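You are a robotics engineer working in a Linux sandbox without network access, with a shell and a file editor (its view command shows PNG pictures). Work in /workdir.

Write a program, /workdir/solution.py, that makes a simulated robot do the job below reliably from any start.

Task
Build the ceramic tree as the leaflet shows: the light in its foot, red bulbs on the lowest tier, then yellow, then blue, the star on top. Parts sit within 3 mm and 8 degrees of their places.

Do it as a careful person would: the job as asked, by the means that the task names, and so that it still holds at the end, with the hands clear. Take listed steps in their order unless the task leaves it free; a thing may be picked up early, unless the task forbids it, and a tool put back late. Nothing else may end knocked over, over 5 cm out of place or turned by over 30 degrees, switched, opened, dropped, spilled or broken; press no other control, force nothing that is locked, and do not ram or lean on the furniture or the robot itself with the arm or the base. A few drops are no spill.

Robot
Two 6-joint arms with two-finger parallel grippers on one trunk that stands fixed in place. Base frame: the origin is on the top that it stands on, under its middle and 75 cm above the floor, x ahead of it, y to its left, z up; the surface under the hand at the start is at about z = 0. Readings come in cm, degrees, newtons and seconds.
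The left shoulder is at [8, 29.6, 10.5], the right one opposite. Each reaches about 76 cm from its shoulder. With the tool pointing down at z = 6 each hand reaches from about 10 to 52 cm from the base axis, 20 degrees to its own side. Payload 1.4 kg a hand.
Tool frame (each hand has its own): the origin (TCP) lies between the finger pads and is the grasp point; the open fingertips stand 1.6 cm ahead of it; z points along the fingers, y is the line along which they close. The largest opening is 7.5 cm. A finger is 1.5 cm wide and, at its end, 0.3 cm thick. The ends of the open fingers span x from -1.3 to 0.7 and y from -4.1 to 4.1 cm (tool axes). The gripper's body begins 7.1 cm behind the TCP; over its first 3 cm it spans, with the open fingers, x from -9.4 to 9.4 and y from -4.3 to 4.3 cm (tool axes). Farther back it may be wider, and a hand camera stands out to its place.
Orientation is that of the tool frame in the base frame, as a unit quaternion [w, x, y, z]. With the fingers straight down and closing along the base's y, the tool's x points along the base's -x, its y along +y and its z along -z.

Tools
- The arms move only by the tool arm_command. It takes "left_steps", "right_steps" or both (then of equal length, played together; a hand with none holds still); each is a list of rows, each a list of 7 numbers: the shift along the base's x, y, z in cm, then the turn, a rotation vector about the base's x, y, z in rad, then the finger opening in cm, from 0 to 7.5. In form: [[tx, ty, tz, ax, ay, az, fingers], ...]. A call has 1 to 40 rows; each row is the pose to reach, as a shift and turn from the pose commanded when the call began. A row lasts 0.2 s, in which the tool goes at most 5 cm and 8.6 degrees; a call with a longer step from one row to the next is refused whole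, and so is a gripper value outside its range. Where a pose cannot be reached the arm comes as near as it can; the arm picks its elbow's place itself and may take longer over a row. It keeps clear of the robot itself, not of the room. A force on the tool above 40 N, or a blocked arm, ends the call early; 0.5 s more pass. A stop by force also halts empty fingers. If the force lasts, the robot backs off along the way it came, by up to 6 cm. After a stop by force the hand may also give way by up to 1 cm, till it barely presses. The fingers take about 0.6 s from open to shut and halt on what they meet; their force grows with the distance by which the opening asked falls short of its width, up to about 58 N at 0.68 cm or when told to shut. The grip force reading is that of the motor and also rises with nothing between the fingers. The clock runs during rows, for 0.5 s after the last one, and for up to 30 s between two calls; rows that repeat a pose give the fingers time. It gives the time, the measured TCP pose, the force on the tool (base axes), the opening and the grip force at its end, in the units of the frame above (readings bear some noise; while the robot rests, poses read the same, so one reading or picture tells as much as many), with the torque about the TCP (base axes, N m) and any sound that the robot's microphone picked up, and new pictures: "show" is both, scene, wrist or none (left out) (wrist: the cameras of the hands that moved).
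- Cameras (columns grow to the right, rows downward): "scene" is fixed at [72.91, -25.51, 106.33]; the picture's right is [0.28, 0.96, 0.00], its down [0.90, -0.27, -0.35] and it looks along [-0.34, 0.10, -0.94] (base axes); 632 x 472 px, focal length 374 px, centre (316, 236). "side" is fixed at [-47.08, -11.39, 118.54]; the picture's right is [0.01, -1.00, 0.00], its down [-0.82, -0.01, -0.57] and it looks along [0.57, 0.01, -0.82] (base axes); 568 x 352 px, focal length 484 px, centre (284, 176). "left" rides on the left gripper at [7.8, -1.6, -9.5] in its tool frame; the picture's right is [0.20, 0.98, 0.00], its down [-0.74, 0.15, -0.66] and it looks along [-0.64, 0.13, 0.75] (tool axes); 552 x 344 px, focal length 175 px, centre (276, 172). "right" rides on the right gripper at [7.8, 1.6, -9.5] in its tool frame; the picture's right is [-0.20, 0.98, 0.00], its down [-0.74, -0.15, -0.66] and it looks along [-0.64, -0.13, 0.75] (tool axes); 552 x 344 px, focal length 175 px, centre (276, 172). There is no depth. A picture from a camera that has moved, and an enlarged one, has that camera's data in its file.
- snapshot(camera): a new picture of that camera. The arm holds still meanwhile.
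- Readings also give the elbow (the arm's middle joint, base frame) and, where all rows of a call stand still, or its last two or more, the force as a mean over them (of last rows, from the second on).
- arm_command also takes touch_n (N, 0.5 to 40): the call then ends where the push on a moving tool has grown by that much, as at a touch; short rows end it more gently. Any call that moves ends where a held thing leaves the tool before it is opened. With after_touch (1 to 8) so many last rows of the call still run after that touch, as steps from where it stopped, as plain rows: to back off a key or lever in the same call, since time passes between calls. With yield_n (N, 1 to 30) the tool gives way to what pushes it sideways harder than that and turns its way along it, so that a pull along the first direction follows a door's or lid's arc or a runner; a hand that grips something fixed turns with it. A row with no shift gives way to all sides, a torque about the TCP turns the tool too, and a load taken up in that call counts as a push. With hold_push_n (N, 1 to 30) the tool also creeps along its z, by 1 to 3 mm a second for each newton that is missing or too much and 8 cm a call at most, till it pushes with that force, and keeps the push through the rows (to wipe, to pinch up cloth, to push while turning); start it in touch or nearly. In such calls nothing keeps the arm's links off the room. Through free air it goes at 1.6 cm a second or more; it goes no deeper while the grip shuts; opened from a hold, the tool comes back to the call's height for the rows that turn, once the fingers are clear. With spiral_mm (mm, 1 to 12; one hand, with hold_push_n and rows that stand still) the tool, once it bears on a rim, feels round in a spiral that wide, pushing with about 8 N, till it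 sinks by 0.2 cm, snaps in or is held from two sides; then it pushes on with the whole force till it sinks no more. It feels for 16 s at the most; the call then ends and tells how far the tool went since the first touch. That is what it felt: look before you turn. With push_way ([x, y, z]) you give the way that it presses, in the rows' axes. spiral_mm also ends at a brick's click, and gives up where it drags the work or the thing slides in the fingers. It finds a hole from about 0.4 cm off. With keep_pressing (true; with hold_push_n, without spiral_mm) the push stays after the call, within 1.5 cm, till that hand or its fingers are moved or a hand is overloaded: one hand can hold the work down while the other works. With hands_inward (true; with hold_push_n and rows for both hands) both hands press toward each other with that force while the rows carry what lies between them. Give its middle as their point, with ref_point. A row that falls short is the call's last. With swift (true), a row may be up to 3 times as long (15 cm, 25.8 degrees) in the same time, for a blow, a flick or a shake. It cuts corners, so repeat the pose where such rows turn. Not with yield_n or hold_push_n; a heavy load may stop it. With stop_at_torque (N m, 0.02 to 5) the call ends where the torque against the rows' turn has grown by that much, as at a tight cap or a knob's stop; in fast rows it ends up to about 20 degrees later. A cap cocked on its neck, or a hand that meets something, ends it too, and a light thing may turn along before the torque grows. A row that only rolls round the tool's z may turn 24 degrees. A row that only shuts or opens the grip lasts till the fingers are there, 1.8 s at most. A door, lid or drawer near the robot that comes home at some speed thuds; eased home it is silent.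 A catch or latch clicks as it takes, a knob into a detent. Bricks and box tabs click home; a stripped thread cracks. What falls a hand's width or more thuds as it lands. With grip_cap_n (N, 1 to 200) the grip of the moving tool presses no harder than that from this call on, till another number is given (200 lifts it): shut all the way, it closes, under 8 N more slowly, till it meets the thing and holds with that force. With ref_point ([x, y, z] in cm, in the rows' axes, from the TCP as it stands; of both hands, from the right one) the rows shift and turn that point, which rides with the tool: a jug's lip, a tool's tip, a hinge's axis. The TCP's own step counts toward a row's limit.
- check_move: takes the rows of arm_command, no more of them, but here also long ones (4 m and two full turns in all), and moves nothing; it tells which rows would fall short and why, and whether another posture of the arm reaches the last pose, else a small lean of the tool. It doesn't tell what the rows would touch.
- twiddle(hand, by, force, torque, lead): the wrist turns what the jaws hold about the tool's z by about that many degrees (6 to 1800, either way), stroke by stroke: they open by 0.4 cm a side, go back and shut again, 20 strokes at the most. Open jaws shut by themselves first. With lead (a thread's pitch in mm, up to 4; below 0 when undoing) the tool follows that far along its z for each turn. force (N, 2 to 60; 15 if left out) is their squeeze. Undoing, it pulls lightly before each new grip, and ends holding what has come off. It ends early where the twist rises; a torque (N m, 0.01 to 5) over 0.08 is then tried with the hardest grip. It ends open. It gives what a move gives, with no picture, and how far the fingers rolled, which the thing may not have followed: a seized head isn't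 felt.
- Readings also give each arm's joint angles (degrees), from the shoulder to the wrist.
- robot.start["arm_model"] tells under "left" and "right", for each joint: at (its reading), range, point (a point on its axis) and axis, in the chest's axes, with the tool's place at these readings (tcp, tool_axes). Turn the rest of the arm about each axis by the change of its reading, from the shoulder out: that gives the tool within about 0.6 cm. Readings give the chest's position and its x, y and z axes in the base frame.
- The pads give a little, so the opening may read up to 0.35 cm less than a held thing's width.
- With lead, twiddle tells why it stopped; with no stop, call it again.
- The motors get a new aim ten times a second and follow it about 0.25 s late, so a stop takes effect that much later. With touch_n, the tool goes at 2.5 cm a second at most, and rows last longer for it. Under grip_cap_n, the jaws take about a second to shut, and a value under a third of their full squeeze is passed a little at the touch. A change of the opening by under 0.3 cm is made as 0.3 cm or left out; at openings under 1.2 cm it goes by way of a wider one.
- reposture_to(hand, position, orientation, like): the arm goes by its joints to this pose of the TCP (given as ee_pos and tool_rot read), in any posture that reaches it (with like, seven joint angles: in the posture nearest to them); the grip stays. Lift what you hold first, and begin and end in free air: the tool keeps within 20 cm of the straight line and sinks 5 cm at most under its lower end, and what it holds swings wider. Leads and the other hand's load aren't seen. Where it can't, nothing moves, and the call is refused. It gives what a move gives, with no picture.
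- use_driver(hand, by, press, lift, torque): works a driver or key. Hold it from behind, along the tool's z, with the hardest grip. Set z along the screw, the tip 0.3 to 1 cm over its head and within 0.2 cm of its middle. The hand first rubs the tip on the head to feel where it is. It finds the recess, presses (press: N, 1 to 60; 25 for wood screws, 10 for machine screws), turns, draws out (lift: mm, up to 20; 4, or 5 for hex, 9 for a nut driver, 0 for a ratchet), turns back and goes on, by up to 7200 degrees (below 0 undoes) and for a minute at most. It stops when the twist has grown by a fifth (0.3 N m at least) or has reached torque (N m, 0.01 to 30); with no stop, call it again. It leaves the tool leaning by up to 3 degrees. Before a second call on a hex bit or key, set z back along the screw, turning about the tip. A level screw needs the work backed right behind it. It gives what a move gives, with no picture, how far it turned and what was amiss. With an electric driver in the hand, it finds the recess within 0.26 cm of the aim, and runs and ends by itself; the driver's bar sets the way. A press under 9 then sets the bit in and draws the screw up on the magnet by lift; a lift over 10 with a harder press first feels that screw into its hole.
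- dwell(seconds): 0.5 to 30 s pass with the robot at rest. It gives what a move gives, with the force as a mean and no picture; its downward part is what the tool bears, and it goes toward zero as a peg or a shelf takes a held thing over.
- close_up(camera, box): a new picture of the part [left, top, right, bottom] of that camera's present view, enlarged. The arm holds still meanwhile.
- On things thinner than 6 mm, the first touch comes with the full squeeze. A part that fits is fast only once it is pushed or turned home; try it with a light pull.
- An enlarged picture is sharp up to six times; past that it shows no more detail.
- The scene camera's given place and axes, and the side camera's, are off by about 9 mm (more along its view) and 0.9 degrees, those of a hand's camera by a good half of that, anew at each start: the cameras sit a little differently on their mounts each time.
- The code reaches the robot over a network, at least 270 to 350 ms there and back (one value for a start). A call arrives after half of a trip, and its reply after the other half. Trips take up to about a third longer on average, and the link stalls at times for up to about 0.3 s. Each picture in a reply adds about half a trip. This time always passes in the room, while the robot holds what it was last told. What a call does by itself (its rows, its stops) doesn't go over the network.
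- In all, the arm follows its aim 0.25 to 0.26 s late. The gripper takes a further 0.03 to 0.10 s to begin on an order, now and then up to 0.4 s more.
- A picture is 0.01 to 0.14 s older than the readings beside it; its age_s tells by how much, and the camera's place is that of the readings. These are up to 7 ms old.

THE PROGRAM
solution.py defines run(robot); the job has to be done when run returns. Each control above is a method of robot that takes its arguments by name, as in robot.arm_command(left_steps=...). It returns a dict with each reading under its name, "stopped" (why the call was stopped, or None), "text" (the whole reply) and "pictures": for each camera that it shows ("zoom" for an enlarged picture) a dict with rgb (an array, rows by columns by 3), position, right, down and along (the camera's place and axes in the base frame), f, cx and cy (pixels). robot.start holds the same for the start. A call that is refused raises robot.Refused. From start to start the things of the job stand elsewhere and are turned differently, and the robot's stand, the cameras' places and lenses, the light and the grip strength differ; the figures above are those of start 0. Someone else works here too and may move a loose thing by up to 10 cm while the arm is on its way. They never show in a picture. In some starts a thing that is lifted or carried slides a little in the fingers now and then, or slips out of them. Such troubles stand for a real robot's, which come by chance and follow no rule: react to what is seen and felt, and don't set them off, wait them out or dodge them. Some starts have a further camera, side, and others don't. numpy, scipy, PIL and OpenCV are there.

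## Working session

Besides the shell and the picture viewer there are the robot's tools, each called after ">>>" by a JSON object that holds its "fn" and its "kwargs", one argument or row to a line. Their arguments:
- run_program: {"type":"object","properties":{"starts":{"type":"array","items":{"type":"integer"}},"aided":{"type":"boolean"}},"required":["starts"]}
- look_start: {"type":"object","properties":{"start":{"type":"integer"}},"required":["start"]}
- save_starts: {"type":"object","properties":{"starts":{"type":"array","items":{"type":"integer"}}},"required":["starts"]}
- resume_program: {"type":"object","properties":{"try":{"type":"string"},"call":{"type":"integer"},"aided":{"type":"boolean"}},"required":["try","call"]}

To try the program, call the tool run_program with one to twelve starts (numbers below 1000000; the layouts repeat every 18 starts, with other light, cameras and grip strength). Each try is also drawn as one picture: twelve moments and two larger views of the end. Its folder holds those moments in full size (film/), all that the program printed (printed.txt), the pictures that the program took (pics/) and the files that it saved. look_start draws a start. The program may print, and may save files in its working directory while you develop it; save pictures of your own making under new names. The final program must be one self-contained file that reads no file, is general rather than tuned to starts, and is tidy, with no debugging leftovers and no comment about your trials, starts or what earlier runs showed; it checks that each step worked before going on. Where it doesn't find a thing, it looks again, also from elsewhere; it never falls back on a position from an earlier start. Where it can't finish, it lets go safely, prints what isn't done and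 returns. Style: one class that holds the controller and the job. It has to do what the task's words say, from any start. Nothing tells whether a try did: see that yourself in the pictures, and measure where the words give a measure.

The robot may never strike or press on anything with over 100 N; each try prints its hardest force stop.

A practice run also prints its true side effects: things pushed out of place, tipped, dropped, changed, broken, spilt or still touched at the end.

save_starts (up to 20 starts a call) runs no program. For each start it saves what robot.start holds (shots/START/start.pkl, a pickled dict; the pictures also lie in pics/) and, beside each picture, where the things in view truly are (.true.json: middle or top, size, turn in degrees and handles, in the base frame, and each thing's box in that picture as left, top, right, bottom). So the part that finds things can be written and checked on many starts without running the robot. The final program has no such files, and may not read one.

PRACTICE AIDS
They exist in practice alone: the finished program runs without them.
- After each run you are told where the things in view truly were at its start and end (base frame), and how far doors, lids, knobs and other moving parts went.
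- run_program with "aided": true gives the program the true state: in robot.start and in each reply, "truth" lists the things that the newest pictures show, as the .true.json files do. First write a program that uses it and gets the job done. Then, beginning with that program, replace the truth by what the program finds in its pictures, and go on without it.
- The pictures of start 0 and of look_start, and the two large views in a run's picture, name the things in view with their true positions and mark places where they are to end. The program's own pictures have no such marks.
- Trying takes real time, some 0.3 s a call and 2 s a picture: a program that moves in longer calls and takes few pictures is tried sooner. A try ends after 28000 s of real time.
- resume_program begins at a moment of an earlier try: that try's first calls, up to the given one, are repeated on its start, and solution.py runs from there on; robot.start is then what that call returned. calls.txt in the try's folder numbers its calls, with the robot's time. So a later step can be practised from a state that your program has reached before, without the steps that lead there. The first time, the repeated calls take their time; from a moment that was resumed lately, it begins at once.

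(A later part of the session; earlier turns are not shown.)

```bash
cd /workdir; cat dev/p4_vision.py
```

```text
    # ------------------------------------------------------------ seeing

    def scene(self, frame=None, without=()):
        """All that may hide something, as (pose, solids) in a body's frame."""
        back = inverse(self.world(frame))
        scene = [(self.world(body), body.solids) for body in self.things + self.arms if body not in without]
        scene += [pair for arm in self.arms for pair in zip(arm.frames, LIMBS)] + [(np.eye(4), STAND)]
        return [(back @ pose, solids) for pose, solids in scene]

    def shoot(self, camera, centre=None, zoom=1.0):
        """A new picture, enlarged about a pixel of the camera's whole view."""
        size = np.array(camera.picture['rgb'].shape[1::-1])
        if zoom > 1.1:
            half = size / zoom / 2
            centre = np.clip(centre, half, size - half)
            corners = [int(value) for value in np.r_[centre - half, centre + half].round()]
            picture = self.robot.close_up(camera=camera.name, box=corners)['pictures']['zoom']
        else:
            picture = self.robot.snapshot(camera=camera.name)['pictures'][camera.name]
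        if camera.parent:
            self.read_picture(camera.parent, picture)
        return SimpleNamespace(camera=camera, picture=picture, planes={})

    def in_sight(self, view, points, border=0.0, without=()):
        """Which points of the world show in a picture, at least border cm from its edge."""
        local = apply(inverse(self.world(view.camera)), points)
        room = border * view.picture['f'] / np.maximum(local[:, 2:], 1.0)
        free = cast(np.zeros(3), local, self.scene(view.camera, without))[0] > length(local)
        return free & (local[:, 2] > 1) & in_frame(view.picture, project(view.picture, local), room)

    def sights(self, view, body):
        """What a fit of a body needs: its expected pose with rates and covariance, its solids and the scene."""
        expected, rates, spread = self.relation(view.camera, body)
        distance = length(expected[:3, 3])
        ray = expected[:3, 3] @ expected[:3, :3] / distance
        spread = spread + spread_of(0.25, 0.25, 0.012, 0.012)
        spread[3:, 3:] += (0.003 * distance) ** 2 * np.outer(ray, ray)
        sharp = view.picture['f'] / distance > 15
        solids = [piece for piece in body.solids if sharp or piece.paint != 'crease']
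        return SimpleNamespace(expected=expected, rates=rates, spread=spread, solids=solids, sharp=sharp,
                               scene=self.scene(view.camera, [body]))

    def settle(self, view, body, sights, pose):
        """Fits a body from a pose near the true one and lets the filter learn from it.

        True where the picture bears it out, False where it doesn't, None where too little shows.
        """
        fit = fit_outline(view.picture, pose, sights.expected, sights.spread, sights.solids, sights.scene)
        if fit is None:
            return None
        change = twist_of(inverse(sights.expected) @ fit.pose)
        if fit.share < 0.62 or change @ np.linalg.solve(sights.spread, change) > 40:
            return False
        self.absorb(sights.rates, sights.spread, change, fit.information)
        return True

    def locate(self, view, body):
        """Looks for a known body within its uncertainty; the answer is that of settle."""
        sights = self.sights(view, body)
        spread, turns = sights.spread, [0.0]
        if spread[2, 2] > (9 * DEG) ** 2:
            turns = np.arange(-45, 45, 11.25) * DEG
            turns = turns[(turns ** 2 < 7 * spread[2, 2]) & (abs(turns) <= body.model.period / 2 + DEG)]
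            turns = turns if sights.sharp or body.kind != 'foot' else [0.0]
            spread = spread - np.outer(spread[2], spread[2]) * (1 - (4 * DEG) ** 2 / spread[2, 2]) / spread[2, 2]
        tries = [(*sweep_outline(view.picture, sights.expected @ turn(2, angle), spread, sights.solids,
                                 sights.scene, view.planes), angle) for angle in turns]
        pose, _, angle = max(tries, key=lambda found: found[1] - 0.01 * abs(found[2]))
        if angle:
            self.nudge(self.root(body), angle * np.eye(6)[2])
            sights = self.sights(view, body)
        found = self.settle(view, body, sights, pose)
        if angle and not found:
            self.nudge(self.root(body), -angle * np.eye(6)[2])
        return found

    def follow_up(self, view, thing):
        """Locates a thing that matters now, allowing that it may have been shifted or have slid."""
        found, root = self.locate(view, thing), self.root(thing)
        if found is False:
            before = self.spread.copy()
            self.loosen(root, spread_of(8, 4, 0.3, 0.3) if root.parent else self.resting_spread(root, 0.6))
            found = self.locate(view, thing)
            if not found:
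                self.spread = before
        return found

    def study(self, view, targets=()):
        """Updates all that a picture shows, big things first; tells whether the targets were found."""
        found, back = [], inverse(self.world(view.camera))
        for thing in sorted(self.things, key=lambda thing: (thing not in targets, -thing.model.radius)):
            if thing in targets:
                found.append(self.follow_up(view, thing))
                thing.sightings += bool(found[-1])
            elif thing in self.things and thing.kind != 'leaflet':
                self.review(view, thing, apply(back @ self.world(thing), [Z * thing.model.height / 2])[0])
        self.discover(view)
        return all(found)

    def review(self, view, thing, middle):
        """Updates a bystander, or drops it where it plainly isn't any more."""
        scale = view.picture['f'] / max(middle[2], 1.0)
        if middle[2] < 3 or scale < 3 or not in_frame(view.picture, project(view.picture, middle), -scale * thing.model.radius):
            return
        doubt = np.sqrt(np.trace(self.relation(view.camera, thing)[2][3:, 3:]))
        if doubt > 1.0 + thing.model.radius:
            return
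        found = self.locate(view, thing)
        thing.sightings += bool(found)
        if found is False and thing.parent is None and not self.guests(thing) and scale > 5:
            axis = apply(self.world(thing), np.outer((0.2, 0.6, 1.0), Z) * thing.model.height)
            if self.in_sight(view, axis, thing.model.radius + doubt, [thing]).all():
                self.forget(thing)

    @staticmethod
    def resting_spread(thing, across):
        """The doubt about a thing that rests somewhere, free to have moved across the table."""
        upright, leaning = thing.pose[2, 2] > 0.9, thing.pose[2, 3] > 0.3
        yaw = 0.1 if upright and not thing.model.period else 12
        tilt = 5 if leaning else 0.15 if thing.model.radius > 1 else 1
        carry = adjoint(inverse(thing.pose) @ shift(*thing.pose[:3, 3]))
        return carry @ spread_of(tilt, yaw, across, 0.12 if leaning else 0.02) @ carry.T

    def on_table(self, points, margin=0.0):
        """Which points lie before the wall and within an arm's length."""
        near = np.min([length(points[:, :2] - arm.base[:2]) for arm in self.arms], 0) < 85
        sheet = self.one('leaflet')
        if sheet is None:
            return near
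        depth = apply(inverse(sheet.pose), points)[:, 0]
        return near & (depth < WALL - margin) & (depth > WALL - TABLE_DEPTH + margin)

    def discover(self, view):
        """Takes the coloured patches that nothing known accounts for as new things."""
        for colour, mask in colour_masks(view.picture['rgb'] * view.camera.gains).items():
            hulls = [hull for hull in blobs(mask) if in_frame(view.picture, hull, 2).all()]
            for hull in hulls:
                eye = self.world(view.camera)
                pixels = (hull[::1 + len(hull) // 8] * 2 + middle_of(hull)) / 3
                rays = unproject(view.picture, pixels) @ eye[:3, :3].T
                if (rays[:, 2] > -0.15 * length(rays)).any():
                    continue
                ground = eye[:3, 3] - rays * eye[2, 3] / rays[:, 2:]
                if not self.on_table(ground).any():
                    continue
                depth, paint = cast(eye[:3, 3], rays, self.scene(without=[self.one('board')]))
                if np.mean(depth < length(ground - eye[:3, 3])) < 0.3:
                    self.recognise(view, colour, hull)
        if self.one('board') is None and self.one('star'):
            self.find_board(view, self.one('star'))

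    def guesses(self, view, colour, hull):
        """The kinds and poses whose outline is most like a patch, as (likeness, kind, pose)."""
        eye, board = self.world(view.camera), self.one('board')
        ray = eye[:3, :3] @ unproject(view.picture, middle_of(hull))
        guesses = []
        for kind, part in MODELS.items():
            for rest in part.rests if part.colour == colour else ():
                middle = apply(rest, part.tinted).mean(0)
                pose = shift(*(eye[:3, 3] + ray * (middle[2] - eye[2, 3]) / ray[2] - middle)) @ rest
                if board and kind != 'star' and gaps(pose[None, :3, 3], np.zeros(1), board.pose, board.solids[:1], 1) <= 0.01:
                    rise = BOARD_TOP - (PEG if part.depth == PEG and rest[2, 2] > 0.9 else 0)
                    pose = shift(*(ray * rise / ray[2])) @ pose
                shadow = hull_of(project(view.picture, apply(inverse(eye) @ pose, part.tinted)))
                offset = unproject(view.picture, middle_of(shadow)) @ eye[:3, :3].T
                height = pose[2, 3] - rest[2, 3] + middle[2] - eye[2, 3]
                pose = shift(*(ray / ray[2] - offset / offset[2]) * height) @ pose
                guesses.append((likeness(hull, shadow), kind, pose))
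        guesses.sort(key=lambda guess: -guess[0])
        return [guess for guess in guesses[:6] if guess[0] > max(0.5, guesses[0][0] - 0.15)]

    def recognise(self, view, colour, hull):
        back, scene, best = inverse(self.world(view.camera)), self.scene(view.camera), None
        for overlap, kind, pose in self.guesses(view, colour, hull):
            probe = SimpleNamespace(pose=pose, model=MODELS[kind])
            solids = [piece for piece in probe.model.solids if piece.paint != 'crease']
            found, score = sweep_outline(view.picture, back @ pose, self.resting_spread(probe, 0.2), solids, scene,
                                         view.planes)
            score += overlap + 0.05 * pose[2, 2]
            if best is None or score > best[0]:
                best = score, kind, probe, found
        if best is None or len(self.things) > SLOTS - 10:
            return
        _, kind, probe, found = best
        for other in self.things:
            doubt = np.sqrt(np.trace(self.relation(view.camera, other)[2][3:, 3:])) if other.kind == kind else -np.inf
            if length(self.world(other)[:3, 3] - probe.pose[:3, 3]) < 1.0 + 2 * doubt:
                return
        thing = self.add_thing(kind, probe.pose, self.resting_spread(probe, 4.0))
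        sights = self.sights(view, thing)
        sights.solids = [piece for piece in sights.solids if piece.paint != 'crease']
        if not self.settle(view, thing, sights, found):
            return self.forget(thing)
        self.places.append(thing.pose[:2, 3])
        if kind == 'foot':
            self.loosen(thing, spread_of(0, 30, 0, 0))

    def find_leaflet(self, view):
        """Tries each green patch as each of the leaflet's drawings, with the sheet turned every way."""
        eye, sheet = self.world(view.camera), MODELS['leaflet']
        masks = colour_masks(view.picture['rgb'] * view.camera.gains)
        rays = [eye[:3, :3] @ unproject(view.picture, middle_of(hull)) for hull in blobs(masks['green'])]
        poses = [shift(*(eye[:3, 3] + ray * (mark[2] - eye[2, 3]) / ray[2])) @ turn(2, np.arange(-120, 120, 3) * DEG)
                 @ shift(*-mark) for ray in rays if ray[2] < -0.1 for mark in sheet.green]
        poses = np.concatenate(poses + [shift(2 * TABLE_DEPTH)[None]])
        poses = poses[inverse(poses)[:, 0, 3] < -10]

        def share(mask, marks):
            pixels = project(view.picture, apply(inverse(eye) @ poses, marks))
            return (np.sqrt(sample(cv2.blur(np.float32(mask), (3, 3)), pixels)) * in_frame(view.picture, pixels)).mean(1)

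        pale = cv2.erode(np.uint8(masks['white'] | masks['green']), np.ones((3, 3)))
        score = (share(masks['green'], sheet.green) * share(masks['white'], sheet.white)
                 * (1 - share(pale, sheet.neither)) ** 0.5)
        best = poses[score.argmax()]
        rivals = (length(poses[:, :3, 3] - best[:3, 3]) > 6) | (abs(wrap(yaw_of(poses) - yaw_of(best))) > 15 * DEG)
        if score.max() > max(0.33, 1.4 * score[rivals].max(initial=0)):
            self.locate(view, self.add_thing('leaflet', best, spread_of(1.5, 3, 1.5, 0.7)))

    def find_board(self, view, star):
        """Seeks the pattern of holes that lies around the star."""
        board, best = MODELS['board'], (0.3, None)
        if star.parent or star.pose[2, 2] < 0.9:
            return
        back, scene = inverse(self.world(view.camera)), self.scene(view.camera)
        for angle in np.arange(-1, 2) * 10 * DEG:
            for side in (-QUARTER, QUARTER):
                pose = shift(*star.pose[:2, 3]) @ turn(2, yaw_of(star.pose) + side + angle)
                found, score = sweep_outline(view.picture, back @ pose, spread_of(0.1, 3, 0.2, 0.05), board.solids,
                                             scene, view.planes)
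                if score > best[0]:
                    best = score, found, pose
        if best[1] is not None:
            thing = self.add_thing('board', best[2], spread_of(0.1, 8, 3, 0.05))
            if not self.settle(view, thing, self.sights(view, thing), best[1]):
                return self.forget(thing)
            for other in [other for other in self.things if other.kind.endswith('bulb') and other.parent is None]:
                if gaps(other.pose[None, :3, 3], np.zeros(1), thing.pose, board.solids[:1], 2) < 1:
                    self.forget(other)

    def survey(self):
        """Goes over the table with the fixed cameras, tile by tile; gives the views."""
        views = []
        for camera in [camera for camera in self.cameras if camera.parent is None]:
            local = apply(inverse(camera.pose), GROUND[self.on_table(GROUND)])
            pixels = project(camera.picture, local)
            left = in_frame(camera.picture, pixels, 2) & (local[:, 2] > 0)
            zoom = np.clip(9 * np.median(local[:, 2]) / camera.picture['f'], 1.2, 4)
            half = np.array(camera.picture['rgb'].shape[1::-1]) / zoom / 2
            covers = (abs(pixels[:, None] - pixels) < 0.8 * half).all(-1)
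            while left.sum() > 8:
                best = covers[:, left].sum(1).argmax()
                left &= ~covers[best]
                views.append(self.shoot(camera, pixels[best], zoom))
                self.study(views[-1])
        return views

    def look(self, arm, targets, points=None, margin=1.0):
        """Studies a picture of the hand's camera, enlarged to hold some points (or the whole view)."""
        camera, centre, zoom = arm.camera, None, 1.0
        if points is not None:
            local = apply(inverse(self.world(camera)), points)
            pixels = project(camera.picture, local)
            room = margin * camera.picture['f'] / np.maximum(local[:, 2:], 3)
            low, high = (pixels - room).min(0), (pixels + room).max(0)
            centre, zoom = (low + high) / 2, min(4.0, *(camera.picture['rgb'].shape[1::-1] / (high - low)))
        return self.study(self.shoot(camera, centre, zoom), targets)
```

```bash
cd /workdir; cat dev/p5_motion.py dev/p6_job.py
```

```text
    # ------------------------------------------------------------ moving

    def send(self, arm, rows, **options):
        """Plays rows of commanded joint angles."""
        for chunk in np.array_split(rows, 1 + (len(rows) - 1) // 24):
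            start, poses = tool_pose(arm.base, arm.command), tool_pose(arm.base, chunk)
            turns = Rotation.from_matrix(poses[:, :3, :3] @ start[:3, :3].T).as_rotvec()
            steps = np.c_[poses[:, :3, 3] - start[:3, 3], turns, np.full(len(chunk), arm.opening)]
            reply = self.robot.arm_command(**{arm.name + '_steps': steps.tolist()}, **options)
            self.read(arm, reply)
            arm.command = (arm.reading if reply['stopped'] else chunk[-1]).copy()
            if reply['stopped']:
                raise RuntimeError(f"the {arm.name} arm was stopped: {reply['stopped']}")
            if self.has_lost(arm):
                raise RuntimeError(f'the {arm.held.kind} has slipped out')

    @staticmethod
    def has_lost(arm):
        return arm.held is not None and arm.width < 0.5 * arm.held.model.width

    def follow(self, arm, path, free=True):
        """Drives an arm through rows of true joint angles, leading each joint by what its friction holds back.

        What a move through free air falls short by is allowed for in the moves that follow.
        """
        aims = path + arm.reading - arm.joints
        busy = np.ptp(aims, axis=0) > 0.05 * DEG
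        ways = np.sign(np.diff(aims, axis=0))
        self.send(arm, np.where(busy, aims + JOINT_LAG * np.vstack([ways[0], ways]), arm.command))
        miss = (arm.reading - aims[-1]) * busy * free
        allowance = miss * (0.9 - 0.4 / (1 + (miss / (0.2 * DEG)) ** 2))
        arm.command, arm.sag = arm.command + allowance, arm.sag + allowance

    def line(self, arm, goal, step):
        """Rows of true joint angles that take the tool straight to a pose."""
        twist = twist_of(inverse(arm.pose) @ goal)
        path = solve_joints(arm.base, np.array([arm.pose @ motion(twist * share) for share in np.arange(7) / 6]))
        if joint_margin(path[-1] - arm.errors[:6]) < -0.5 * DEG:
            raise RuntimeError(f"a pose is out of the {arm.name} arm's reach")
        return spaced(arm.base, path, step, 6.5 * DEG)

    def slide(self, arm, goal, step=1.2, free=True):
        self.follow(arm, self.line(arm, goal, step), free)

    def alight(self, arm, goal):
        """Comes down on a pose with every joint on the move, so that friction acts alike each time."""
        end, above = solve_joints(arm.base, np.array([goal, shift(z=0.8) @ goal]))
        back = np.where(above - end > 1e-6, 1, -1) * np.clip(abs(above - end), 1.3 * JOINT_LAG, 4 * DEG)
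        lead_in = self.line(arm, tool_pose(arm.base, end + 0.95 * back), 1.2)
        self.follow(arm, np.vstack([lead_in, end + np.outer((1, 0.66, 0.33, 0), back)]))

    def highest(self, arm, pose, height):
        """A pose raised by up to that height, as far as the arm can follow."""
        poses = shift(z=np.linspace(0, height, 13)) @ pose
        reached = joint_margin(solve_joints(arm.base, poses) - arm.errors[:6]) > DEG
        return poses[np.cumprod(reached[1:]).sum()]

    def lift(self, arm, height):
        self.slide(arm, self.highest(arm, arm.pose, height))

    def grip(self, arm, force):
        arm.opening, arm.sag = 0.0, np.zeros(6)
        self.send(arm, arm.command[None], grip_cap_n=force)

    def release(self, arm, opening):
        """Opens the fingers and takes the strain off the joints, so that the hand stays where it is."""
        arm.command = arm.command - arm.sag * (arm.held is not None)
        arm.opening, arm.held = min(opening, 7.5), None
        self.send(arm, arm.reading[None])

    def clearances(self, arm, joints, opening, load=None):
        """For each row of joint angles the gap to the table, to the robot and to each thing, up to 4 cm."""
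        frames = links(arm.base, joints)
        balls = hand_balls(opening, arm.camera.pose[:3, 3])
        if load:
            filling = part_balls(load.model)
            balls = np.vstack([balls, np.c_[apply(load.pose, filling[:, :3]), filling[:, 3]]])
        hand, limbs = apply(frames[:, 6], balls[:, :3]), limb_balls(frames)
        centres, radii = np.concatenate([hand, limbs], 1), np.r_[balls[:, 3], np.full(limbs.shape[1], 5.5)]
        other = self.arms[arm is self.arms[0]]
        parked = links(other.base, other.rest)
        obstacles = [(self.world(thing), thing.solids) for thing in self.things if thing is not arm.held]
        obstacles += [(np.eye(4), STAND), *zip(parked, LIMBS), (parked[6], other.solids)]
        return np.array([(centres[..., 2] - radii).min(1)]
                        + [gaps(hand, balls[:, 3] + 1, frames[:, k], LIMBS[k], 4) for k in (0, 1)]
                        + [gaps(centres, radii, pose, solids, 4) for pose, solids in obstacles])

    def strain(self, arm, poses, opening, focus=None, rise=0.0, room=0.0):
        """What tool poses cost: much near joint limits and things or with the focus hidden, endless if impossible."""
        joints = solve_joints(arm.base, np.stack([poses, shift(z=rise) @ poses]))
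        slack = np.minimum(joints - arm.errors[:6] - JOINT_RANGE[0], JOINT_RANGE[1] - joints + arm.errors[:6]).min(0)
        lenses = apply(poses, [arm.camera.pose[:3, 3]])[..., 0, :]
        possible = (slack.min(-1) > 1.5 * DEG) & (lenses[..., 2] > 1)
        cost = np.full(possible.shape, np.inf)
        if possible.any():
            gap = np.minimum(self.clearances(arm, joints[0][possible], opening) - room, 3)
            cost[possible] = ((8 * DEG / slack[possible]).sum(1) + 1.5 * (1 - poses[possible][:, 2, 2] ** 2)
                              + np.where(gap > 0.03, 0.6 / (abs(gap) + 0.1) - 0.6 / 3.1, np.inf).sum(0))
            if focus is not None:
                rays = lenses[possible] - focus
                scene = [(self.world(thing), thing.solids) for thing in self.things if thing is not arm.held]
                cost[possible] += 4 * (cast(focus, rays, scene + [(np.eye(4), STAND)])[0] < length(rays))
        return cost

    def travel(self, arm, goal, opening=None):
        """Takes the tool to a pose by the shortest free route, with the other arm parked."""
        self.park(self.arms[arm is self.arms[0]])
        self.route(arm, solve_joints(arm.base, goal), opening)

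    def route(self, arm, goal, opening=None):
        opening = arm.opening if opening is None else opening
        width = arm.width if arm.held else max(opening, arm.width)
        ends = np.array([arm.joints, goal])
        lifts = np.array([(0, 0, 0, 0, 0, 0), (0, -7, 0, 0, 0, 0), (0, -15, -3, 0, 0, 0), (0, -30, -5, 0, 0, 0)]) * DEG
        folded = np.array([0, -20, 95, 60, 0, 0]) * DEG
        vias = [np.clip([*(end + lifts), folded + end * (1, 0, 0, 0, 0, 1)], *JOINT_RANGE) for end in ends]
        paths = [np.array([ends[0], first, second, ends[1]]) for first in vias[0] for second in vias[1]]
        paths.sort(key=lambda path: length(np.diff(path, axis=0) * (3, 3, 2, 1, 1, 1)).sum())
        doubt = np.sqrt(np.trace(self.relation(None, arm)[2][3:, 3:]))
        at_ends = self.clearances(arm, ends, width, arm.held)
        wanted = np.r_[7.0, 1.0, 1.0, np.full(len(at_ends) - 3, min(3.5, 2.0 + doubt))][:, None]
        for path in paths:
            joints = spaced(arm.base, path, 1.5, 7 * DEG)
            steps = np.arange(len(joints))
            needed = np.minimum(wanted, np.minimum(at_ends[:, :1] + 0.25 * steps, at_ends[:, 1:] + 0.25 * steps[::-1]))
            if (self.clearances(arm, joints, width, arm.held) > needed - 0.4).all():
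                arm.opening = opening
                return self.follow(arm, spaced(arm.base, path, 2.6 if arm.held else 3.6, 6.5 * DEG))
        raise RuntimeError(f'the {arm.name} arm has no free route')

    def park(self, arm):
        """Raises a hand out of the other's way."""
        if abs(arm.joints - arm.rest).max() > 10 * DEG:
            self.route(arm, arm.rest)

    def choose_rest(self, arm):
        swings = np.arange(-40, 41, 10) * DEG
        postures = np.outer(swings, np.eye(6)[0]) + np.array([0, -25, 75, 65, 0, 0]) * DEG
        room = np.minimum(self.clearances(arm, postures, 7.5)[3:].min(0), 3.9)
        arm.rest = postures[(room + 0.5 * swings * np.sign(arm.base[1])).argmax()]

    def viewpoints(self, arm, target, distances):
        """Tool poses from which the hand's camera has a point in the free half of its view, with their costs."""
        camera = arm.camera
        ray = camera.pose[:3, :3] @ unproject(camera.picture, (camera.picture['cx'], 0.55 * camera.picture['cy']))
        ahead = camera.pose[:3, 3] + np.outer(distances, ray / length(ray))
        attitudes = attitude(TURNS[:, None], np.arange(0, 51, 12.5) * DEG).reshape(-1, 1, 4, 4)
        poses = (shift(*target) @ attitudes @ shift(*-ahead.T)).reshape(-1, 4, 4)
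        cost = self.strain(arm, poses, 7.5, target, room=2.5) + 0.08 * np.tile(distances, len(attitudes))
        return poses, np.where(poses[:, 2, 3] > 10, cost, np.inf)

    # ------------------------------------------------------------ exploring

    def explore(self):
        """Finds the leaflet and the parts, and learns the errors of both arms."""
        for camera in self.cameras:
            if camera.parent is None and self.one('leaflet') is None:
                self.find_leaflet(SimpleNamespace(camera=camera, picture=camera.picture, planes={}))
        for arm, swing in itertools.product(self.arms[::-1], (0, 35, -35)):
            if self.one('leaflet') is None:
                self.route(arm, np.array([swing, -20, 90, 65, 0, 0]) * DEG)
                self.find_leaflet(self.shoot(arm.camera))
        for arm in self.arms:
            self.choose_rest(arm)
            self.park(arm)
        self.survey()
        for arm in self.arms:
            self.calibrate(arm)

    def calibrate(self, arm):
        """Looks at the things near an arm from several sides, and at its own fingers."""
        marks = [thing for thing in self.things if thing.model.colour in ('green', 'white')]
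        marks.sort(key=lambda thing: abs(length(thing.pose[:3, 3] - arm.base) - 35) - 2 * thing.model.radius)
        headings = []
        for mark, opening in zip(marks[:2] * 3, (7.5, 4.5, 2.0)):
            if self.visit(self.top_of(mark), (24, 32, 42), headings, [arm], opening):
                self.locate(self.shoot(arm.camera, np.array(arm.camera.picture['rgb'].shape[1::-1]) / 2, 3.0), arm)
                self.look(arm, [])

    def top_of(self, thing):
        """A point just above a thing."""
        corners = apply(self.world(thing), thing.model.corners)
        return np.r_[(corners.min(0) + corners.max(0))[:2] / 2, corners[:, 2].max() + 0.2]

    def visit(self, point, distances, headings=None, arms=None, opening=None):
        """Brings the camera with the best view to a point, from a heading not yet in the list; gives its arm."""
        headings, options = [] if headings is None else headings, []
        for arm in arms or [arm for arm in self.arms if arm.held is None]:
            poses, cost = self.viewpoints(arm, point, distances)
            cost += sum(2 + 2 * np.cos(yaw_of(poses) - heading) for heading in headings)
            options.append((cost.min(), arm, poses[cost.argmin()]))
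        cost, arm, pose = min(options, key=lambda option: option[0])
        if not np.isfinite(cost):
            return None
        headings.append(yaw_of(pose))
        self.travel(arm, pose, opening)
        return arm

    def inspect(self, thing, tries=2):
        """Looks closely at a thing, from other sides too if need be; tells whether it is there."""
        headings = []
        for _ in range(tries):
            arm = self.visit(self.top_of(thing), (20, 26, 34), headings)
            if arm and self.look(arm, [thing], self.outline_points(thing), 3):
                return True
        return False

    def outline_points(self, thing):
        return apply(self.world(thing), thing.model.corners)

    def loose(self, kind):
        return [thing for thing in self.things if thing.kind == kind and thing.seat is None]

    def search(self, kind):
        """Looks the table over until a loose part of a kind shows, from the fixed cameras and then from the hands."""
        for arm in self.arms:
            self.park(arm)
        self.survey()
        unseen = GROUND[self.on_table(GROUND, 2)]
        places = np.array(self.places)
        for _ in range(30):
            if self.loose(kind) or not len(unseen):
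                break
            worth = np.exp(-length(unseen[:, None, :2] - places).min(1) / 6)
            target = unseen[(worth * ((length(unseen[:, None] - unseen) < 14) @ worth)).argmax()]
            unseen = unseen[length(unseen - target) > 5]
            arm = self.visit(target, (26, 34, 44))
            if arm:
                view = self.shoot(arm.camera)
                self.study(view)
                far = length(unseen - self.world(arm.camera)[:3, 3]) > 38
                unseen = unseen[far | ~self.in_sight(view, unseen, 3)]
        if not self.loose(kind):
            raise RuntimeError(f'no {kind} is to be seen')
```

```bash
cd /workdir; cat dev/p7_plan.py dev/p8_hands.py dev/p9_job.py
```

```text
    # ------------------------------------------------------------ planning

    @staticmethod
    def turns_for(pose, period):
        """The turns about its own axis at which a part at a pose can be gripped."""
        return TURNS[::12] if pose[2, 2] < 0.5 else TURNS[::max(1, round(period / TURNS[1]))]

    def grips(self, part, pose, turns, gape, focus):
        """The cost of having the hand on a part at a pose, by arm, tilt and turn."""
        poses = grasp(part, pose @ turn(2, turns), TILTS[:, None])
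        return np.array([self.strain(arm, poses, part.width + gape, focus, part.depth + 3) for arm in self.arms])

    def stations(self, part, host, pose, seat=None):
        """A place where a part may be put, once for each way that it may be turned there."""
        place = self.world(host) @ pose
        fixed = seat is not None or pose[2, 2] < 0.5
        turns = self.turns_for(pose, min(part.period, QUARTER)) if fixed else TURNS
        focus = place[:3, 3] + Z * ((part.depth if host else 0) + 0.3) if part.radius < 2.5 else None
        costs = self.grips(part, place, turns, GAPE if seat is None else part.parting, focus)
        ways = 1 if fixed else max(1, round(part.period / TURNS[1]))
        return [SimpleNamespace(host=host, pose=pose, seat=seat, turns=turns[way::ways], focus=focus,
                                costs=costs[..., way::ways].min(-1), onward=np.inf if seat is None else 0.0)
                for way in range(ways)]

    def free_spots(self, radius, moving):
        """Bare places of the table among those where things have stood, with the room around each."""
        spots = GROUND[self.on_table(GROUND, radius + 2)]
        edges = ConvexHull(self.places).equations
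        spots = spots[(spots[:, :2] @ edges[:, :2].T + edges[:, 2]).max(1) < 2]
        obstacles = [(self.world(thing), thing.solids) for thing in self.things if thing is not moving]
        obstacles += [(np.eye(4), STAND)] + [(arm.frames[0], LIMBS[0]) for arm in self.arms]
        room = np.min([gaps(spots[:, None], np.zeros(1), *pair, radius + 6) for pair in obstacles], 0) - radius
        return spots[room > 1.5, :2], room[room > 1.5]

    def stops(self, thing):
        """Places where a part may wait to be taken in another way or by the other hand."""
        part, board, stops = thing.model, self.one('board'), []
        if board and part.pegged:
            others = np.array([self.world(other)[:3, 3] for other in self.things if other not in (thing, board)])
            for hole in shift(*board.model.holes[::2].T, BOARD_TOP - part.depth):
                if length(others - (board.pose @ hole)[:3, 3]).min() > 3:
                    stops += self.stations(part, board, hole)
        if stops:
            return stops
        spots, room = self.free_spots(max(part.radius, 2.0), thing)
        reach = np.array([length(spots - arm.base[:2]) - 33 for arm in self.arms]) ** 2 / 20
        chosen = {k for weights in ((1, 0), (0, 1), (1, 1)) for k in np.argsort(weights @ reach - room)[:3]}
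        return [stop for k in chosen for stop in self.stations(part, None, shift(*spots[k]))]

    def first_grips(self, thing):
        """The cost of taking a part where it is, by arm and tilt; past failures shuffle the choice."""
        pose, part = self.world(thing), thing.model
        if thing.parent in self.arms:
            tilt = np.arctan2(-thing.pose[0, 2], -thing.pose[2, 2])
            held = np.outer([arm is thing.parent for arm in self.arms], abs(TILTS - tilt) == abs(TILTS - tilt).min())
            return np.where(held, 0.0, np.inf)
        costs = self.grips(part, pose, self.turns_for(pose, part.period), GAPE, self.top_of(thing)).min(-1)
        return costs + thing.failures * (1 + 2 * self.dice.random(costs.shape))

    def plan(self, things, goals):
        """The first leg of the cheapest way from one of some parts to one of some stations."""
        starts = np.array([self.first_grips(thing) for thing in things])

        def cheapest(stations):
            totals = starts[:, None] + [station.costs + station.onward for station in stations]
            return totals.min(), *np.unravel_index(totals.argmin(), totals.shape)

        stations = goals
        if cheapest(goals)[0] > 2 * LEG:
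            stations = goals + self.stops(things[starts.min((1, 2)).argmin()])
            for _ in range(3):
                ahead = np.min([station.costs + station.onward for station in stations], 0)
                for stop in stations[len(goals):]:
                    stop.onward = LEG + (stop.costs + ahead).min()
        total, thing, station, arm, tilt = cheapest(stations)
        if not np.isfinite(total):
            raise RuntimeError(f'no {things[0].kind} can be brought to its place')
        return SimpleNamespace(thing=things[thing], station=stations[station], arm=self.arms[arm], tilt=TILTS[tilt],
                               cost=total)

    # ------------------------------------------------------------ picking and placing

    def steer(self, arm, move, goal, look, tolerance):
        """Moves to the pose that goal() gives and corrects by sight till the tool is there."""
        for attempt in range(7):
            move(arm, goal())
            if not look():
                raise RuntimeError(f'the {arm.name} hand has lost sight of its work')
            miss = goal()[:3, 3] - arm.pose[:3, 3]
            if length(miss[:2]) < tolerance + 0.02 * attempt and abs(miss[2]) < 0.12 + tolerance + 0.04 * attempt:
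                return
        raise RuntimeError(f'the {arm.name} arm does not come to its aim')

    def pick(self, arm, thing, tilt):
        """Takes a part, lifts it and sees how it sits in the fingers."""
        part, opening = thing.model, min(7.5, thing.model.width + GAPE)

        def look():
            return self.look(arm, [thing], self.outline_points(thing), 1.2)

        for attempt in range(3):
            pose = self.world(thing)
            turns = self.turns_for(pose, part.period)
            poses = grasp(part, pose @ turn(2, turns), tilt)
            cost = self.strain(arm, poses, opening, self.top_of(thing), 3)
            cost += 0.3 * Rotation.from_matrix((inverse(arm.pose) @ poses)[:, :3, :3]).magnitude()
            if not np.isfinite(cost.min()):
                raise RuntimeError(f'the {thing.kind} cannot be gripped that way')
            self.nudge(thing, turns[cost.argmin()] * np.eye(6)[2])
            above = self.highest(arm, poses[cost.argmin()], 6)
            if attempt and length(twist_of(inverse(arm.pose) @ above) * (8, 8, 8, 1, 1, 1)) < 2.5:
                break
            self.travel(arm, above, opening)
            if not self.look(arm, [thing]) and not look():
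                self.forget(thing)
                self.look(arm, [])
                raise RuntimeError(f'the {thing.kind} is not where it was')
        clear = self.top_of(thing)[2] - above[2, 3] + 7.4
        for height, tolerance in ((clear, 0.3), (0.0, 0.13)):
            self.steer(arm, self.slide, lambda: self.highest(arm, grasp(part, self.world(thing), tilt), height), look,
                       tolerance)
        self.grip(arm, part.force)
        if not -0.5 < arm.width - part.width < 0.3:
            self.release(arm, opening)
            raise RuntimeError(f'the fingers have missed the {thing.kind}')
        pose = self.relation(arm, thing)[0]
        pose[1, 3] -= apply(pose, [Z * part.grip])[0, 1]
        self.rehome(thing, arm, pose, np.eye(6), spread_of(2, 2 if part.period else 0.1, 0.06, 0.05))
        arm.held = thing
        self.lift(arm, 6)
        look()

    def put(self, arm, station):
        """Brings the held part to a station, lets it go there and makes sure that it sits."""
        thing, part, host = arm.held, arm.held.model, station.host
        depth = part.depth if host else 0.0
        seats = station.pose @ turn(2, station.turns)
        poses = self.world(host) @ seats @ inverse(thing.pose)
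        cost = self.strain(arm, poses, part.width + part.parting, station.focus, depth + 2)
        if not np.isfinite(cost.min()):
            raise RuntimeError(f'the {thing.kind} cannot be put down as it is held')
        seat, pose = seats[cost.argmin()], poses[cost.argmin()]
        targets = [host, thing] if host else [thing]
        if host and part.radius > 2.5:
            asides = shift(z=depth + 4) @ pose @ shift(y=np.array([-1, 1]) * (part.radius + 5))
            self.travel(arm, asides[self.strain(arm, asides, part.width).argmin()])
            self.behold(arm, targets)
            targets, pose = [thing], self.world(host) @ seat @ inverse(thing.pose)
        self.travel(arm, self.highest(arm, pose, depth + 4))
        self.behold(arm, targets, self.work_points(thing, host, seat) if host else None)
        self.insert(arm, host, seat, targets)
        self.release(arm, part.width + part.parting)
        self.rehome(thing, host, seat, np.zeros((6, 6)), spread_of(3, 3 if part.period else 0.1, 0.15, 0.3))
        self.lift(arm, part.height - part.grip + 2)
        self.confirm(arm, thing, seat)
        thing.seat = station.seat

    def behold(self, arm, targets, points=None):
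        """Makes sure of the held part and of its host, which is sought anew if it has gone."""
        if self.look(arm, targets, points, 3) or self.look(arm, targets):
            return
        if len(targets) > 1 and self.look(arm, targets[1:]):
            self.refind(targets[0])
        raise RuntimeError(f'the {arm.name} hand does not see its work')

    def work_points(self, thing, host, seat):
        """What a picture has to hold while a part is steered to a seat."""
        around = apply(self.world(host) @ seat, [(x, y, thing.model.depth) for x in (-3, 3) for y in (-3, 3)])
        return np.vstack([self.outline_points(thing), around])

    def insert(self, arm, host, seat, targets):
        """Lowers the held part into a seat.  Where it lands on the rim, that tells how far off the eye is."""
        thing = arm.held
        depth, error = thing.model.depth if host else 0.0, np.zeros(3)

        def look():
            return self.look(arm, targets, self.work_points(thing, host, seat), 1.2)

        def height():
            return self.world(thing)[2, 3] - (self.world(host) @ seat)[2, 3]

        def hover():
            return shift(*Z * (depth + 0.45) - error) @ self.world(host) @ seat @ inverse(thing.pose)

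        for attempt in range(6):
            self.steer(arm, self.alight if host else self.slide, hover, look, 0.07 if host else 0.5)
            self.probe(thing, host, seat, 'aligned')
            self.slide(arm, shift(z=-height() - error[2] - 0.2) @ arm.pose, 0.3, free=False)
            look()
            self.probe(thing, host, seat, 'down')
            if height() + error[2] < max(0.45, depth - 0.8):
                return
            ray = self.world(thing)[:3, 3] - self.world(arm.camera)[:3, 3]
            error = np.clip(ray / ray[2] * (depth - 0.05 - height()), -0.3, 0.3)
            error[:2] += self.dice.normal(size=2) * 0.05 * attempt
            self.lift(arm, 1.0)
        raise RuntimeError(f'the {thing.kind} does not go into its place')

    def confirm(self, arm, thing, seat):
        """Sees that a part just let go of sits where it should, and from then on counts on that."""
        if not self.look(arm, [thing], self.outline_points(thing), 2) and not self.inspect(thing):
            self.forget(thing)
            raise RuntimeError(f'the {thing.kind} has not stayed in its place')
        self.probe(thing, thing.parent, seat, 'released')
        offset = twist_of(inverse(thing.pose) @ seat)
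        if length(offset[:2]) > 7 * DEG or length(offset[3:]) > (0.3 if thing.parent else 1.0):
            raise RuntimeError(f'the {thing.kind} does not sit right')
        thing.failures = 0
        _, rates, spread = self.relation(thing.parent, thing)
        play = spread_of(2 if thing.model.pegged else 0.4, 3, 0.04 if thing.parent else 1.0, 0.03)
        self.absorb(rates, spread, spread @ np.linalg.solve(spread + play, offset), np.linalg.inv(play))

    # ------------------------------------------------------------ the job

    def refind(self, thing):
        """Seeks a host that is not where it was; a bare one is forgotten and found like any other part."""
        root = self.root(thing)
        if not any(guest.seat is not None for guest in self.guests(root)):
            return self.forget(root)
        self.loosen(root, self.resting_spread(root, 4.0))
        for arm in self.arms:
            self.park(arm)
        for camera in self.cameras:
            if camera.parent is None:
                middle = project(camera.picture, apply(inverse(camera.pose), [self.top_of(thing)]))[0]
                self.locate(self.shoot(camera, middle, 2.5), thing)
        self.inspect(thing)

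    def empty_seats(self, kind, host_kind):
        host = self.one(host_kind)
        taken = [guest.seat for guest in self.guests(host) if guest.kind == kind] if host else []
        return [seat for seat in range(len(MODELS[host_kind].seats[kind])) if seat not in taken]

    def undone(self):
        return [step for step in STEPS if self.empty_seats(*step)]

    def advance(self, kind, host_kind):
        """Carries one part one leg of its way toward a seat of this step."""
        held = [arm.held for arm in self.arms if arm.held]
        if self.one(host_kind) is None:
            self.search(host_kind)
        host = self.one(host_kind)
        if host_kind == 'foot' and not self.guests(host) and not held and host.sightings < 1000:
            self.inspect(host)
        if not self.loose(kind):
            self.search(kind)
        goals = [goal for seat in self.empty_seats(kind, host_kind)
                 for goal in self.stations(MODELS[kind], host, host.model.seats[kind][seat], seat)]
        leg = self.plan(held or self.loose(kind), goals)
        leg.thing.failures += 1
        if not held:
            self.pick(leg.arm, leg.thing, leg.tilt)
        self.put(leg.arm, leg.station)

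    def recover(self):
        """Gets the hands free of whatever they are near, after a step that went wrong."""
        for arm in self.arms:
            if self.has_lost(arm):
                self.places.append(arm.pose[:2, 3])
                self.forget(arm.held)
                self.release(arm, 3.0)
            if self.clearances(arm, arm.joints[None], arm.width, arm.held).min() < 2:
                self.lift(arm, 4)

    def build(self):
        self.explore()
        mishaps = 0
        while self.undone() and mishaps < 12:
            try:
                self.recover() if mishaps else None
                self.advance(*self.undone()[0])
                mishaps = 0
            except (RuntimeError, self.robot.Refused) as trouble:
                print('Trying again:', trouble)
                mishaps += 1
        for arm in self.arms:
            self.park(arm)


def run(robot):
    TreeBuilder(robot).build()
```

```bash
cd /workdir; cat dev/harness.py dev/build.sh solution.py; cat dev/replay.py; ls runs | tail -20; ls dev
```

```text
"""dev wrapper: logging, records of fits, checkpoints"""
import sys,time,pickle,os,traceback,importlib.util
import numpy as np
np.set_printoptions(precision=2,suppress=True,linewidth=200)
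import tree
from tree import *
class Proxy:
    def __init__(s,robot,log): s.robot=robot; s.start=robot.start; s.Refused=robot.Refused; s.n=0; s.npic=0; s.log=log; s.last=None; s.truth=None; s.t=0; s.clock=0; s.lastmove=None
    def __getattr__(s,name):
        f=getattr(s.robot,name)
        def call(**k):
            t=time.time(); r=f(**k); s.t+=time.time()-t; s.n+=1; s.last=r
            if 'truth' in r: s.truth=r['truth']
            if 'clock' in r: s.clock=r['clock']
            if name=='arm_command':
                s.lastmove=r
                for l in r['text'].split('\n'):
                    if not l.startswith(('clock','left_','right_','chest','left joints','right joints')) and l.strip(): s.log('   TEXT',l[:200])
            return r
        return call
class Dev(TreeBuilder):
    verbose=1
    def __init__(s,robot):
        s.f=open('dbg.txt','w',buffering=1); s.t0=time.time(); s.recs=[]; s.moves=[]; s.real=robot
        s.robot=Proxy(robot,s.log); super().__init__(s.robot)
    def log(s,*a): print('%4d %5.0f'%(s.robot.n,time.time()-s.t0),*a,file=s.f)
    def shoot(s,camera,*a,**k):
        v=super().shoot(camera,*a,**k); v.n=s.robot.n; v.fits=[]
        s.recs.append(dict(n=v.n,cam=camera.name,pic={k:v for k,v in v.picture.items() if k!='rgb'},fits=v.fits,eye=s.world(camera),
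            state=[(t.kind,s.world(t)) for t in s.things],arms=[(a.reading.copy(),a.errors.copy(),a.width) for a in s.arms],truth=s.robot.last.get('truth')))
        return v
    def settle(s,view,body,sights,pose):
        keep={}; fo=tree.fit_outline
        def spy(*a): keep['fit']=fo(*a); return keep['fit']
        tree.fit_outline=spy
        try: r=super().settle(view,body,sights,pose)
        finally: tree.fit_outline=fo
        fit=keep['fit']; kind=getattr(body,'kind','hand')
        if fit is not None and hasattr(view,'fits'):
            ch=twist_of(inverse(sights.expected)@fit.pose); chi=ch@np.linalg.solve(sights.spread,ch)
            view.fits.append((kind,body.slot,fit.pose,r,fit.share,chi,fit.count,fit.information,sights.expected,getattr(body.parent,'name',getattr(body.parent,'kind',None))))
        return r
    def study(s,view,targets=()):
        before=list(s.things); t=time.time(); r=super().study(view,targets)
        short=lambda k:k.replace(' bulb','').replace(' tier','')
        s.log('  pic',view.camera.name,'f%d'%view.picture['f'],' '.join('%s%s:%.2f/%.0f'%('' if f[3] else '!',short(f[0]),f[4],f[5]) for f in view.fits),'%.1fs'%(time.time()-t),
              *['+%s%s'%(short(x.kind),x.pose[:3,3].round(1)) for x in s.things if not any(x is y for y in before)],*['-%s%s'%(short(x.kind),x.pose[:3,3].round(1)) for x in before if not any(x is y for y in s.things)])
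        return r
    def follow(s,arm,path,free=True):
        goal=tool_pose(arm.base,path[-1]); d=goal[:3,3]-arm.pose[:3,3]; caller=sys._getframe(1).f_code.co_name
        super().follow(arm,path,free)
        if caller!='route': s.log('  '+caller,d,'miss',arm.pose[:3,3]-goal[:3,3],'F',np.array(s.robot.lastmove[arm.name+'_contact_force']).round(0),'w',arm.width)
    def route(s,arm,goal,opening=None):
        t=time.time(); super().route(arm,goal,opening); s.log('  route',arm.name,arm.pose[:3,3].round(1),(arm.joints/DEG).round(0),'miss',arm.pose[:3,3]-tool_pose(arm.base,goal)[:3,3])
    def grip(s,arm,force):
        super().grip(arm,force); s.log('  grip ->',arm.width,s.robot.lastmove[arm.name+'_grip_force'])
    def release(s,arm,opening):
        p=arm.pose[:3,3].copy(); super().release(arm,opening); s.log('  release ->',arm.width,arm.pose[:3,3]-p)
    def advance(s,*a):
        s.checkpoint()
        try: super().advance(*a)
        except Exception as e: s.log('MISHAP',e); raise
        finally: s.close(False)
    def plan(s,things,goals):
        t=time.time(); p=super().plan(things,goals); st=p.station
        s.log('PLAN',p.thing.kind,p.thing.pose[:3,3].round(1),p.arm.name,'tilt %.0f cost %.1f'%(p.tilt/DEG,p.cost),'->',getattr(st.host,'kind','table'),st.seat,(s.world(st.host)@st.pose)[:3,3].round(1),'%.1fs'%(time.time()-t))
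        return p
    def probe(s,thing,host,seat,tag):
        rel,_,S=s.relation(host,thing); off=s.world(thing)[:3,3]-(s.world(host)@seat)[:3,3]; rel=inverse(seat)@rel
        s.log('  REL',tag,off,'tilt',rel[:2,2]/DEG,'yaw %.1f'%(yaw_of(rel)/DEG),'sd',np.sqrt(np.diag(S))[3:],'host',s.world(host)[:3,3],'ht %.1f'%(np.arccos(min(1,s.world(host)[2,2]))/DEG))
    def dump(s):
        for t in s.things:
            W=s.world(t); s.log('   ',t.kind,W[:3,3],'yaw %.0f tilt %.1f'%(yaw_of(W)/DEG,np.arccos(min(1,W[2,2]))/DEG),'seen',t.sightings,'sd',np.sqrt(np.diag(s.relation(None,t)[2]))[2:5]*(57,1,1))
        for a in s.arms: s.log('   ',a.name,a.errors[:6]/DEG,'sd',np.sqrt(np.diag(s.spread))[a.slot:a.slot+6]/DEG,'cam',twist_of(inverse(a.camera.given)@a.camera.pose)*(57,57,57,1,1,1))
    def checkpoint(s):
        pickle.dump({k:getattr(s,k) for k in s.__dict__ if k not in('f','t0','recs','moves','real','robot')},open('ck_%d.pkl'%s.robot.n,'wb'))
    def restore(s,path):
        s.__dict__.update(pickle.load(open(path,'rb'))); s.robot.n=int(path.split('_')[-1][:-4])
        for t in s.things: t.model=MODELS[t.kind]; t.solids=t.model.solids
    def close(s,end=True):
        if end: s.dump(); s.log('END robot time %.0f clock %.0f'%(s.robot.t,s.robot.clock))
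        pickle.dump(s.recs,open('recs.pkl','wb'))
def session(robot,body,ck=None):
    D=Dev(robot)
    try:
        if ck: D.restore(ck)
        body(D)
    except Exception: D.log(traceback.format_exc()); print('EXC',traceback.format_exc().split('\n')[-2])
    finally: D.close()
#!/bin/bash
cd /workdir/dev && cat p[1-9]_*.py > tree.py && python3 -m py_compile tree.py
import sys; sys.path.insert(0,'/workdir/dev')
from harness import *
def run(robot): session(robot,lambda D:D.build())
"""replay.py RUN:START [first last] : runs the present estimator over a recorded try"""
import sys; sys.path[:0]=['/workdir/dev','/workdir']
from harness import *
import harness,ov,re,glob
class Rep(Dev):
    def __init__(s,run,first=0,log=None):
        s.dir=ov.rundir(run); s.R=ov.load(run); s.f=log or open(os.devnull,'w'); s.t0=time.time(); s.recs=[]; s.robot=SimpleNamespace(n=0); s.samples=[]; s.keep=False
        cks=sorted(int(f.split('_')[-1][:-4]) for f in glob.glob(s.dir+'/ck_*.pkl')); s.first=min(c for c in cks if c>=first)
        s.restore(s.dir+'/ck_%d.pkl'%s.first)
        for t in s.things:
            if t.kind=='tip' and '015' in s.dir: s.loosen(t,spread_of(0,12,0,0))
        for b in s.arms+s.cameras+s.things:
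            d=dict(b.__dict__); b.__dict__.clear(); b.identity=object(); b.__dict__.update({k:v for k,v in d.items() if k!='identity'})
    def settle(s,view,body,sights,pose):
        r=super().settle(view,body,sights,pose)
        if r and s.keep and hasattr(body,'kind'): view.hits.append((body,sights))
        return r
    def play(s,last=1e9,out=print):
        thing=arm=host=None; line=''; state='pick'; s.rows=[]
        for l in open(s.dir+'/dbg.txt'):
            w=l.split()
            if len(w)<3 or not w[0].isdigit(): continue
            n=int(w[0]); s.robot.n=n
            if n<s.first or n>last or (n==s.first and w[2]!='PLAN'): continue
            if w[2]=='PLAN':
                out(line[:250]); m=re.search(r'PLAN (.*?) \[(.*?)\] (\w+) tilt (\S+).*-> (.*?) (\d|None) ',l); arm=s.arms[m[3]=='right']; p=np.array(m[2].split(),float)
                line='%d %s %s t%s:'%(n,m[1][:6],m[3][0],m[4]); host=s.one(m[5]); num=int(m[6]) if m[6]!='None' else None
                if arm.held is None: thing=min(s.loose(m[1]),key=lambda t:length(t.pose[:3,3]-p)); state='pick'
            elif w[2]=='pic':
                rec=s.R[n]; cam=[c for c in s.cameras if c.name==rec['cam']][0]
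                for a,(rd,_,wd) in zip(s.arms,rec['arms']):
                    a.width=wd; a.solids=fingers(max(wd,0))+GRIPPER; s.track(a,tool_pose(a.base,rd))
                view=SimpleNamespace(camera=cam,picture=ov.picture(rec),planes={},fits=[],n=n,hits=[])
                tg=[thing] if thing in s.things else []
                if state=='held' and host and rec['fits'] and rec['fits'][0][0]==host.kind: tg=[host,thing]
                s.study(view,tg); s.recs.append(dict(rec,fits=view.fits))
                if s.keep: s.sample(view)
            elif w[2]=='grip':
                arm.width=float(w[4])
                if -.5<arm.width-thing.model.width<.3: s.take_over(arm,thing); state='held'; p0=inverse(arm.camera.pose)@thing.pose
            elif w[2]=='release' and arm.held:
                arm.held=None; seat=s.nearest(thing,host,num); s.hand_over(thing,host,seat); state='free'
            elif w[2]=='REL':
                if w[3]!='released': seat=s.nearest(thing,host,num)
                off=s.world(thing)[:3,3]-(s.world(host)@seat)[:3,3]; ray=s.world(thing)[:3,3]-s.world(arm.camera)[:3,3]; ray/=length(ray); h=ray[:2]/length(ray[:2])
                off=np.array([off[:2]@h,off[0]*-h[1]+off[1]*h[0],off[2]])
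                if w[3]=='aligned':
                    p1=inverse(arm.camera.pose)@thing.pose
                    if 'drift' not in line: line+=' drift %.2f'%(length(p1[:3,3])-length(p0[:3,3]))
                if w[3]=='down': line+=' D(%.2f %.2f %.2f)'%tuple(off); down=off
                if w[3]=='released':
                    line+=' r(%.2f %.2f %.2f)'%tuple(off); s.pin(thing,seat); thing.seat=num; s.rows.append((thing.kind,down,off))
        out(line[:250])
    def nearest(s,thing,host,num):
        rel=s.relation(host,thing)[0]; seats=host.model.seats[thing.kind]; seat=seats[length(seats[:,:3,3]-rel[:3,3]).argmin()]
        y=yaw_of(rel); p=thing.model.period
        return seat@turn(2,np.round(y/QUARTER)*QUARTER if p==QUARTER else y)
    if not hasattr(TreeBuilder,'take_over'):
        def take_over(s,arm,thing):
            pose=s.relation(arm,thing)[0]; pose[1,3]-=apply(pose,[Z*thing.model.grip])[0,1]
            s.rehome(thing,arm,pose,np.eye(6),spread_of(2,2 if thing.model.period else .1,.06,.05)); arm.held=thing
        def hand_over(s,thing,host,seat): s.rehome(thing,host,seat,np.zeros((6,6)),spread_of(3,3 if thing.model.period else .1,.15,.3))
        def pin(s,thing,seat):
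            offset=twist_of(inverse(thing.pose)@seat); _,rates,spread=s.relation(thing.parent,thing)
            play=spread_of(2 if thing.model.pegged else .4,3,.04,.03); s.absorb(rates,spread,spread@np.linalg.solve(spread+play,offset),np.linalg.inv(play))
    def sample(s,view):
        if view.camera.parent is None: return
        back=inverse(s.world(view.camera)); bodies=[]
        for t in s.things:
            chain=[]; b=t
            while b in s.things: chain.append((id(b.identity),b.kind,b.pose.copy())); b=b.parent
            bodies.append(dict(id=id(t.identity),kind=t.kind,pose=back@s.world(t),chain=chain,held=b is not None,ok=any(t is h for h,_ in view.hits),seated=t.seat is not None))
        a=view.camera.parent
        s.samples.append(dict(n=view.n,rec={k:s.R[view.n][k] for k in('pic','file')},bodies=bodies,hand=(back@a.pose,a.width),eye=s.world(view.camera)))
def summary(rows):
    for name in('bulb','tier','light','tip','star'):
        d=np.array([np.r_[r[1],r[2]] for r in rows if r[0].endswith(name)])
        if len(d): print('%-6s n%d'%(name,len(d)),'down',np.median(d[:,:3],0),'sd',d[:,:3].std(0),'released',np.median(d[:,3:],0),'sd',d[:,3:].std(0))
if __name__=='__main__':
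    os.chdir('/workdir/tmp'); a=[x for x in sys.argv[1:] if x[0]!='-']; tag=a[0].replace(':','_')
    D=Rep(a[0],int(a[1]) if len(a)>1 else 0,open('rep_%s.txt'%tag,'w')); D.keep='-k' in sys.argv
    D.play(int(a[2]) if len(a)>2 else 1e9,(lambda l:None) if '-q' in sys.argv else print); summary(D.rows); pickle.dump(D.recs,open('rep_%s.pkl'%tag,'wb'))
    if D.keep: pickle.dump(D.samples,open('samples_%s.pkl'%tag,'wb'))
002_start14
004_start16
005_start12
006_start13
007_start12
008_start31
009_start11
010_start11
011_start11
012_start11
013_start11
013_start14
014_start11
015_start11
015_start14
015_start15
015_start7
P.pkl
P2.pkl
P3.pkl
V.pkl
V2.pkl
V3.pkl
__pycache__
base.py
build.sh
cal0.py
cal1.py
cal13.pkl
col0.py
crop.py
fing0.py
fit0.py
fit2.py
fit2v.py
fr0.py
fr1.py
fr2.py
fr3.py
fr4.py
harness.py
kin.py
layouts.py
leaf0.py
leaf1.py
leaf2.py
leaf3.py
mv0.py
mv1.py
mv2.py
ortho.py
ov.py
p1_geom.py
p2_things.py
p3_filter.py
p4_vision.py
p5_motion.py
p6_job.py
p7_plan.py
p8_hands.py
p9_job.py
rep3.sh
replay.py
sfit.py
sfit_fing.py
sfit_fing2.py
sfit_parts.py
sfit_parts2.py
shapes0.py
sview.py
t_off.py
t_start.py
tree.py
```

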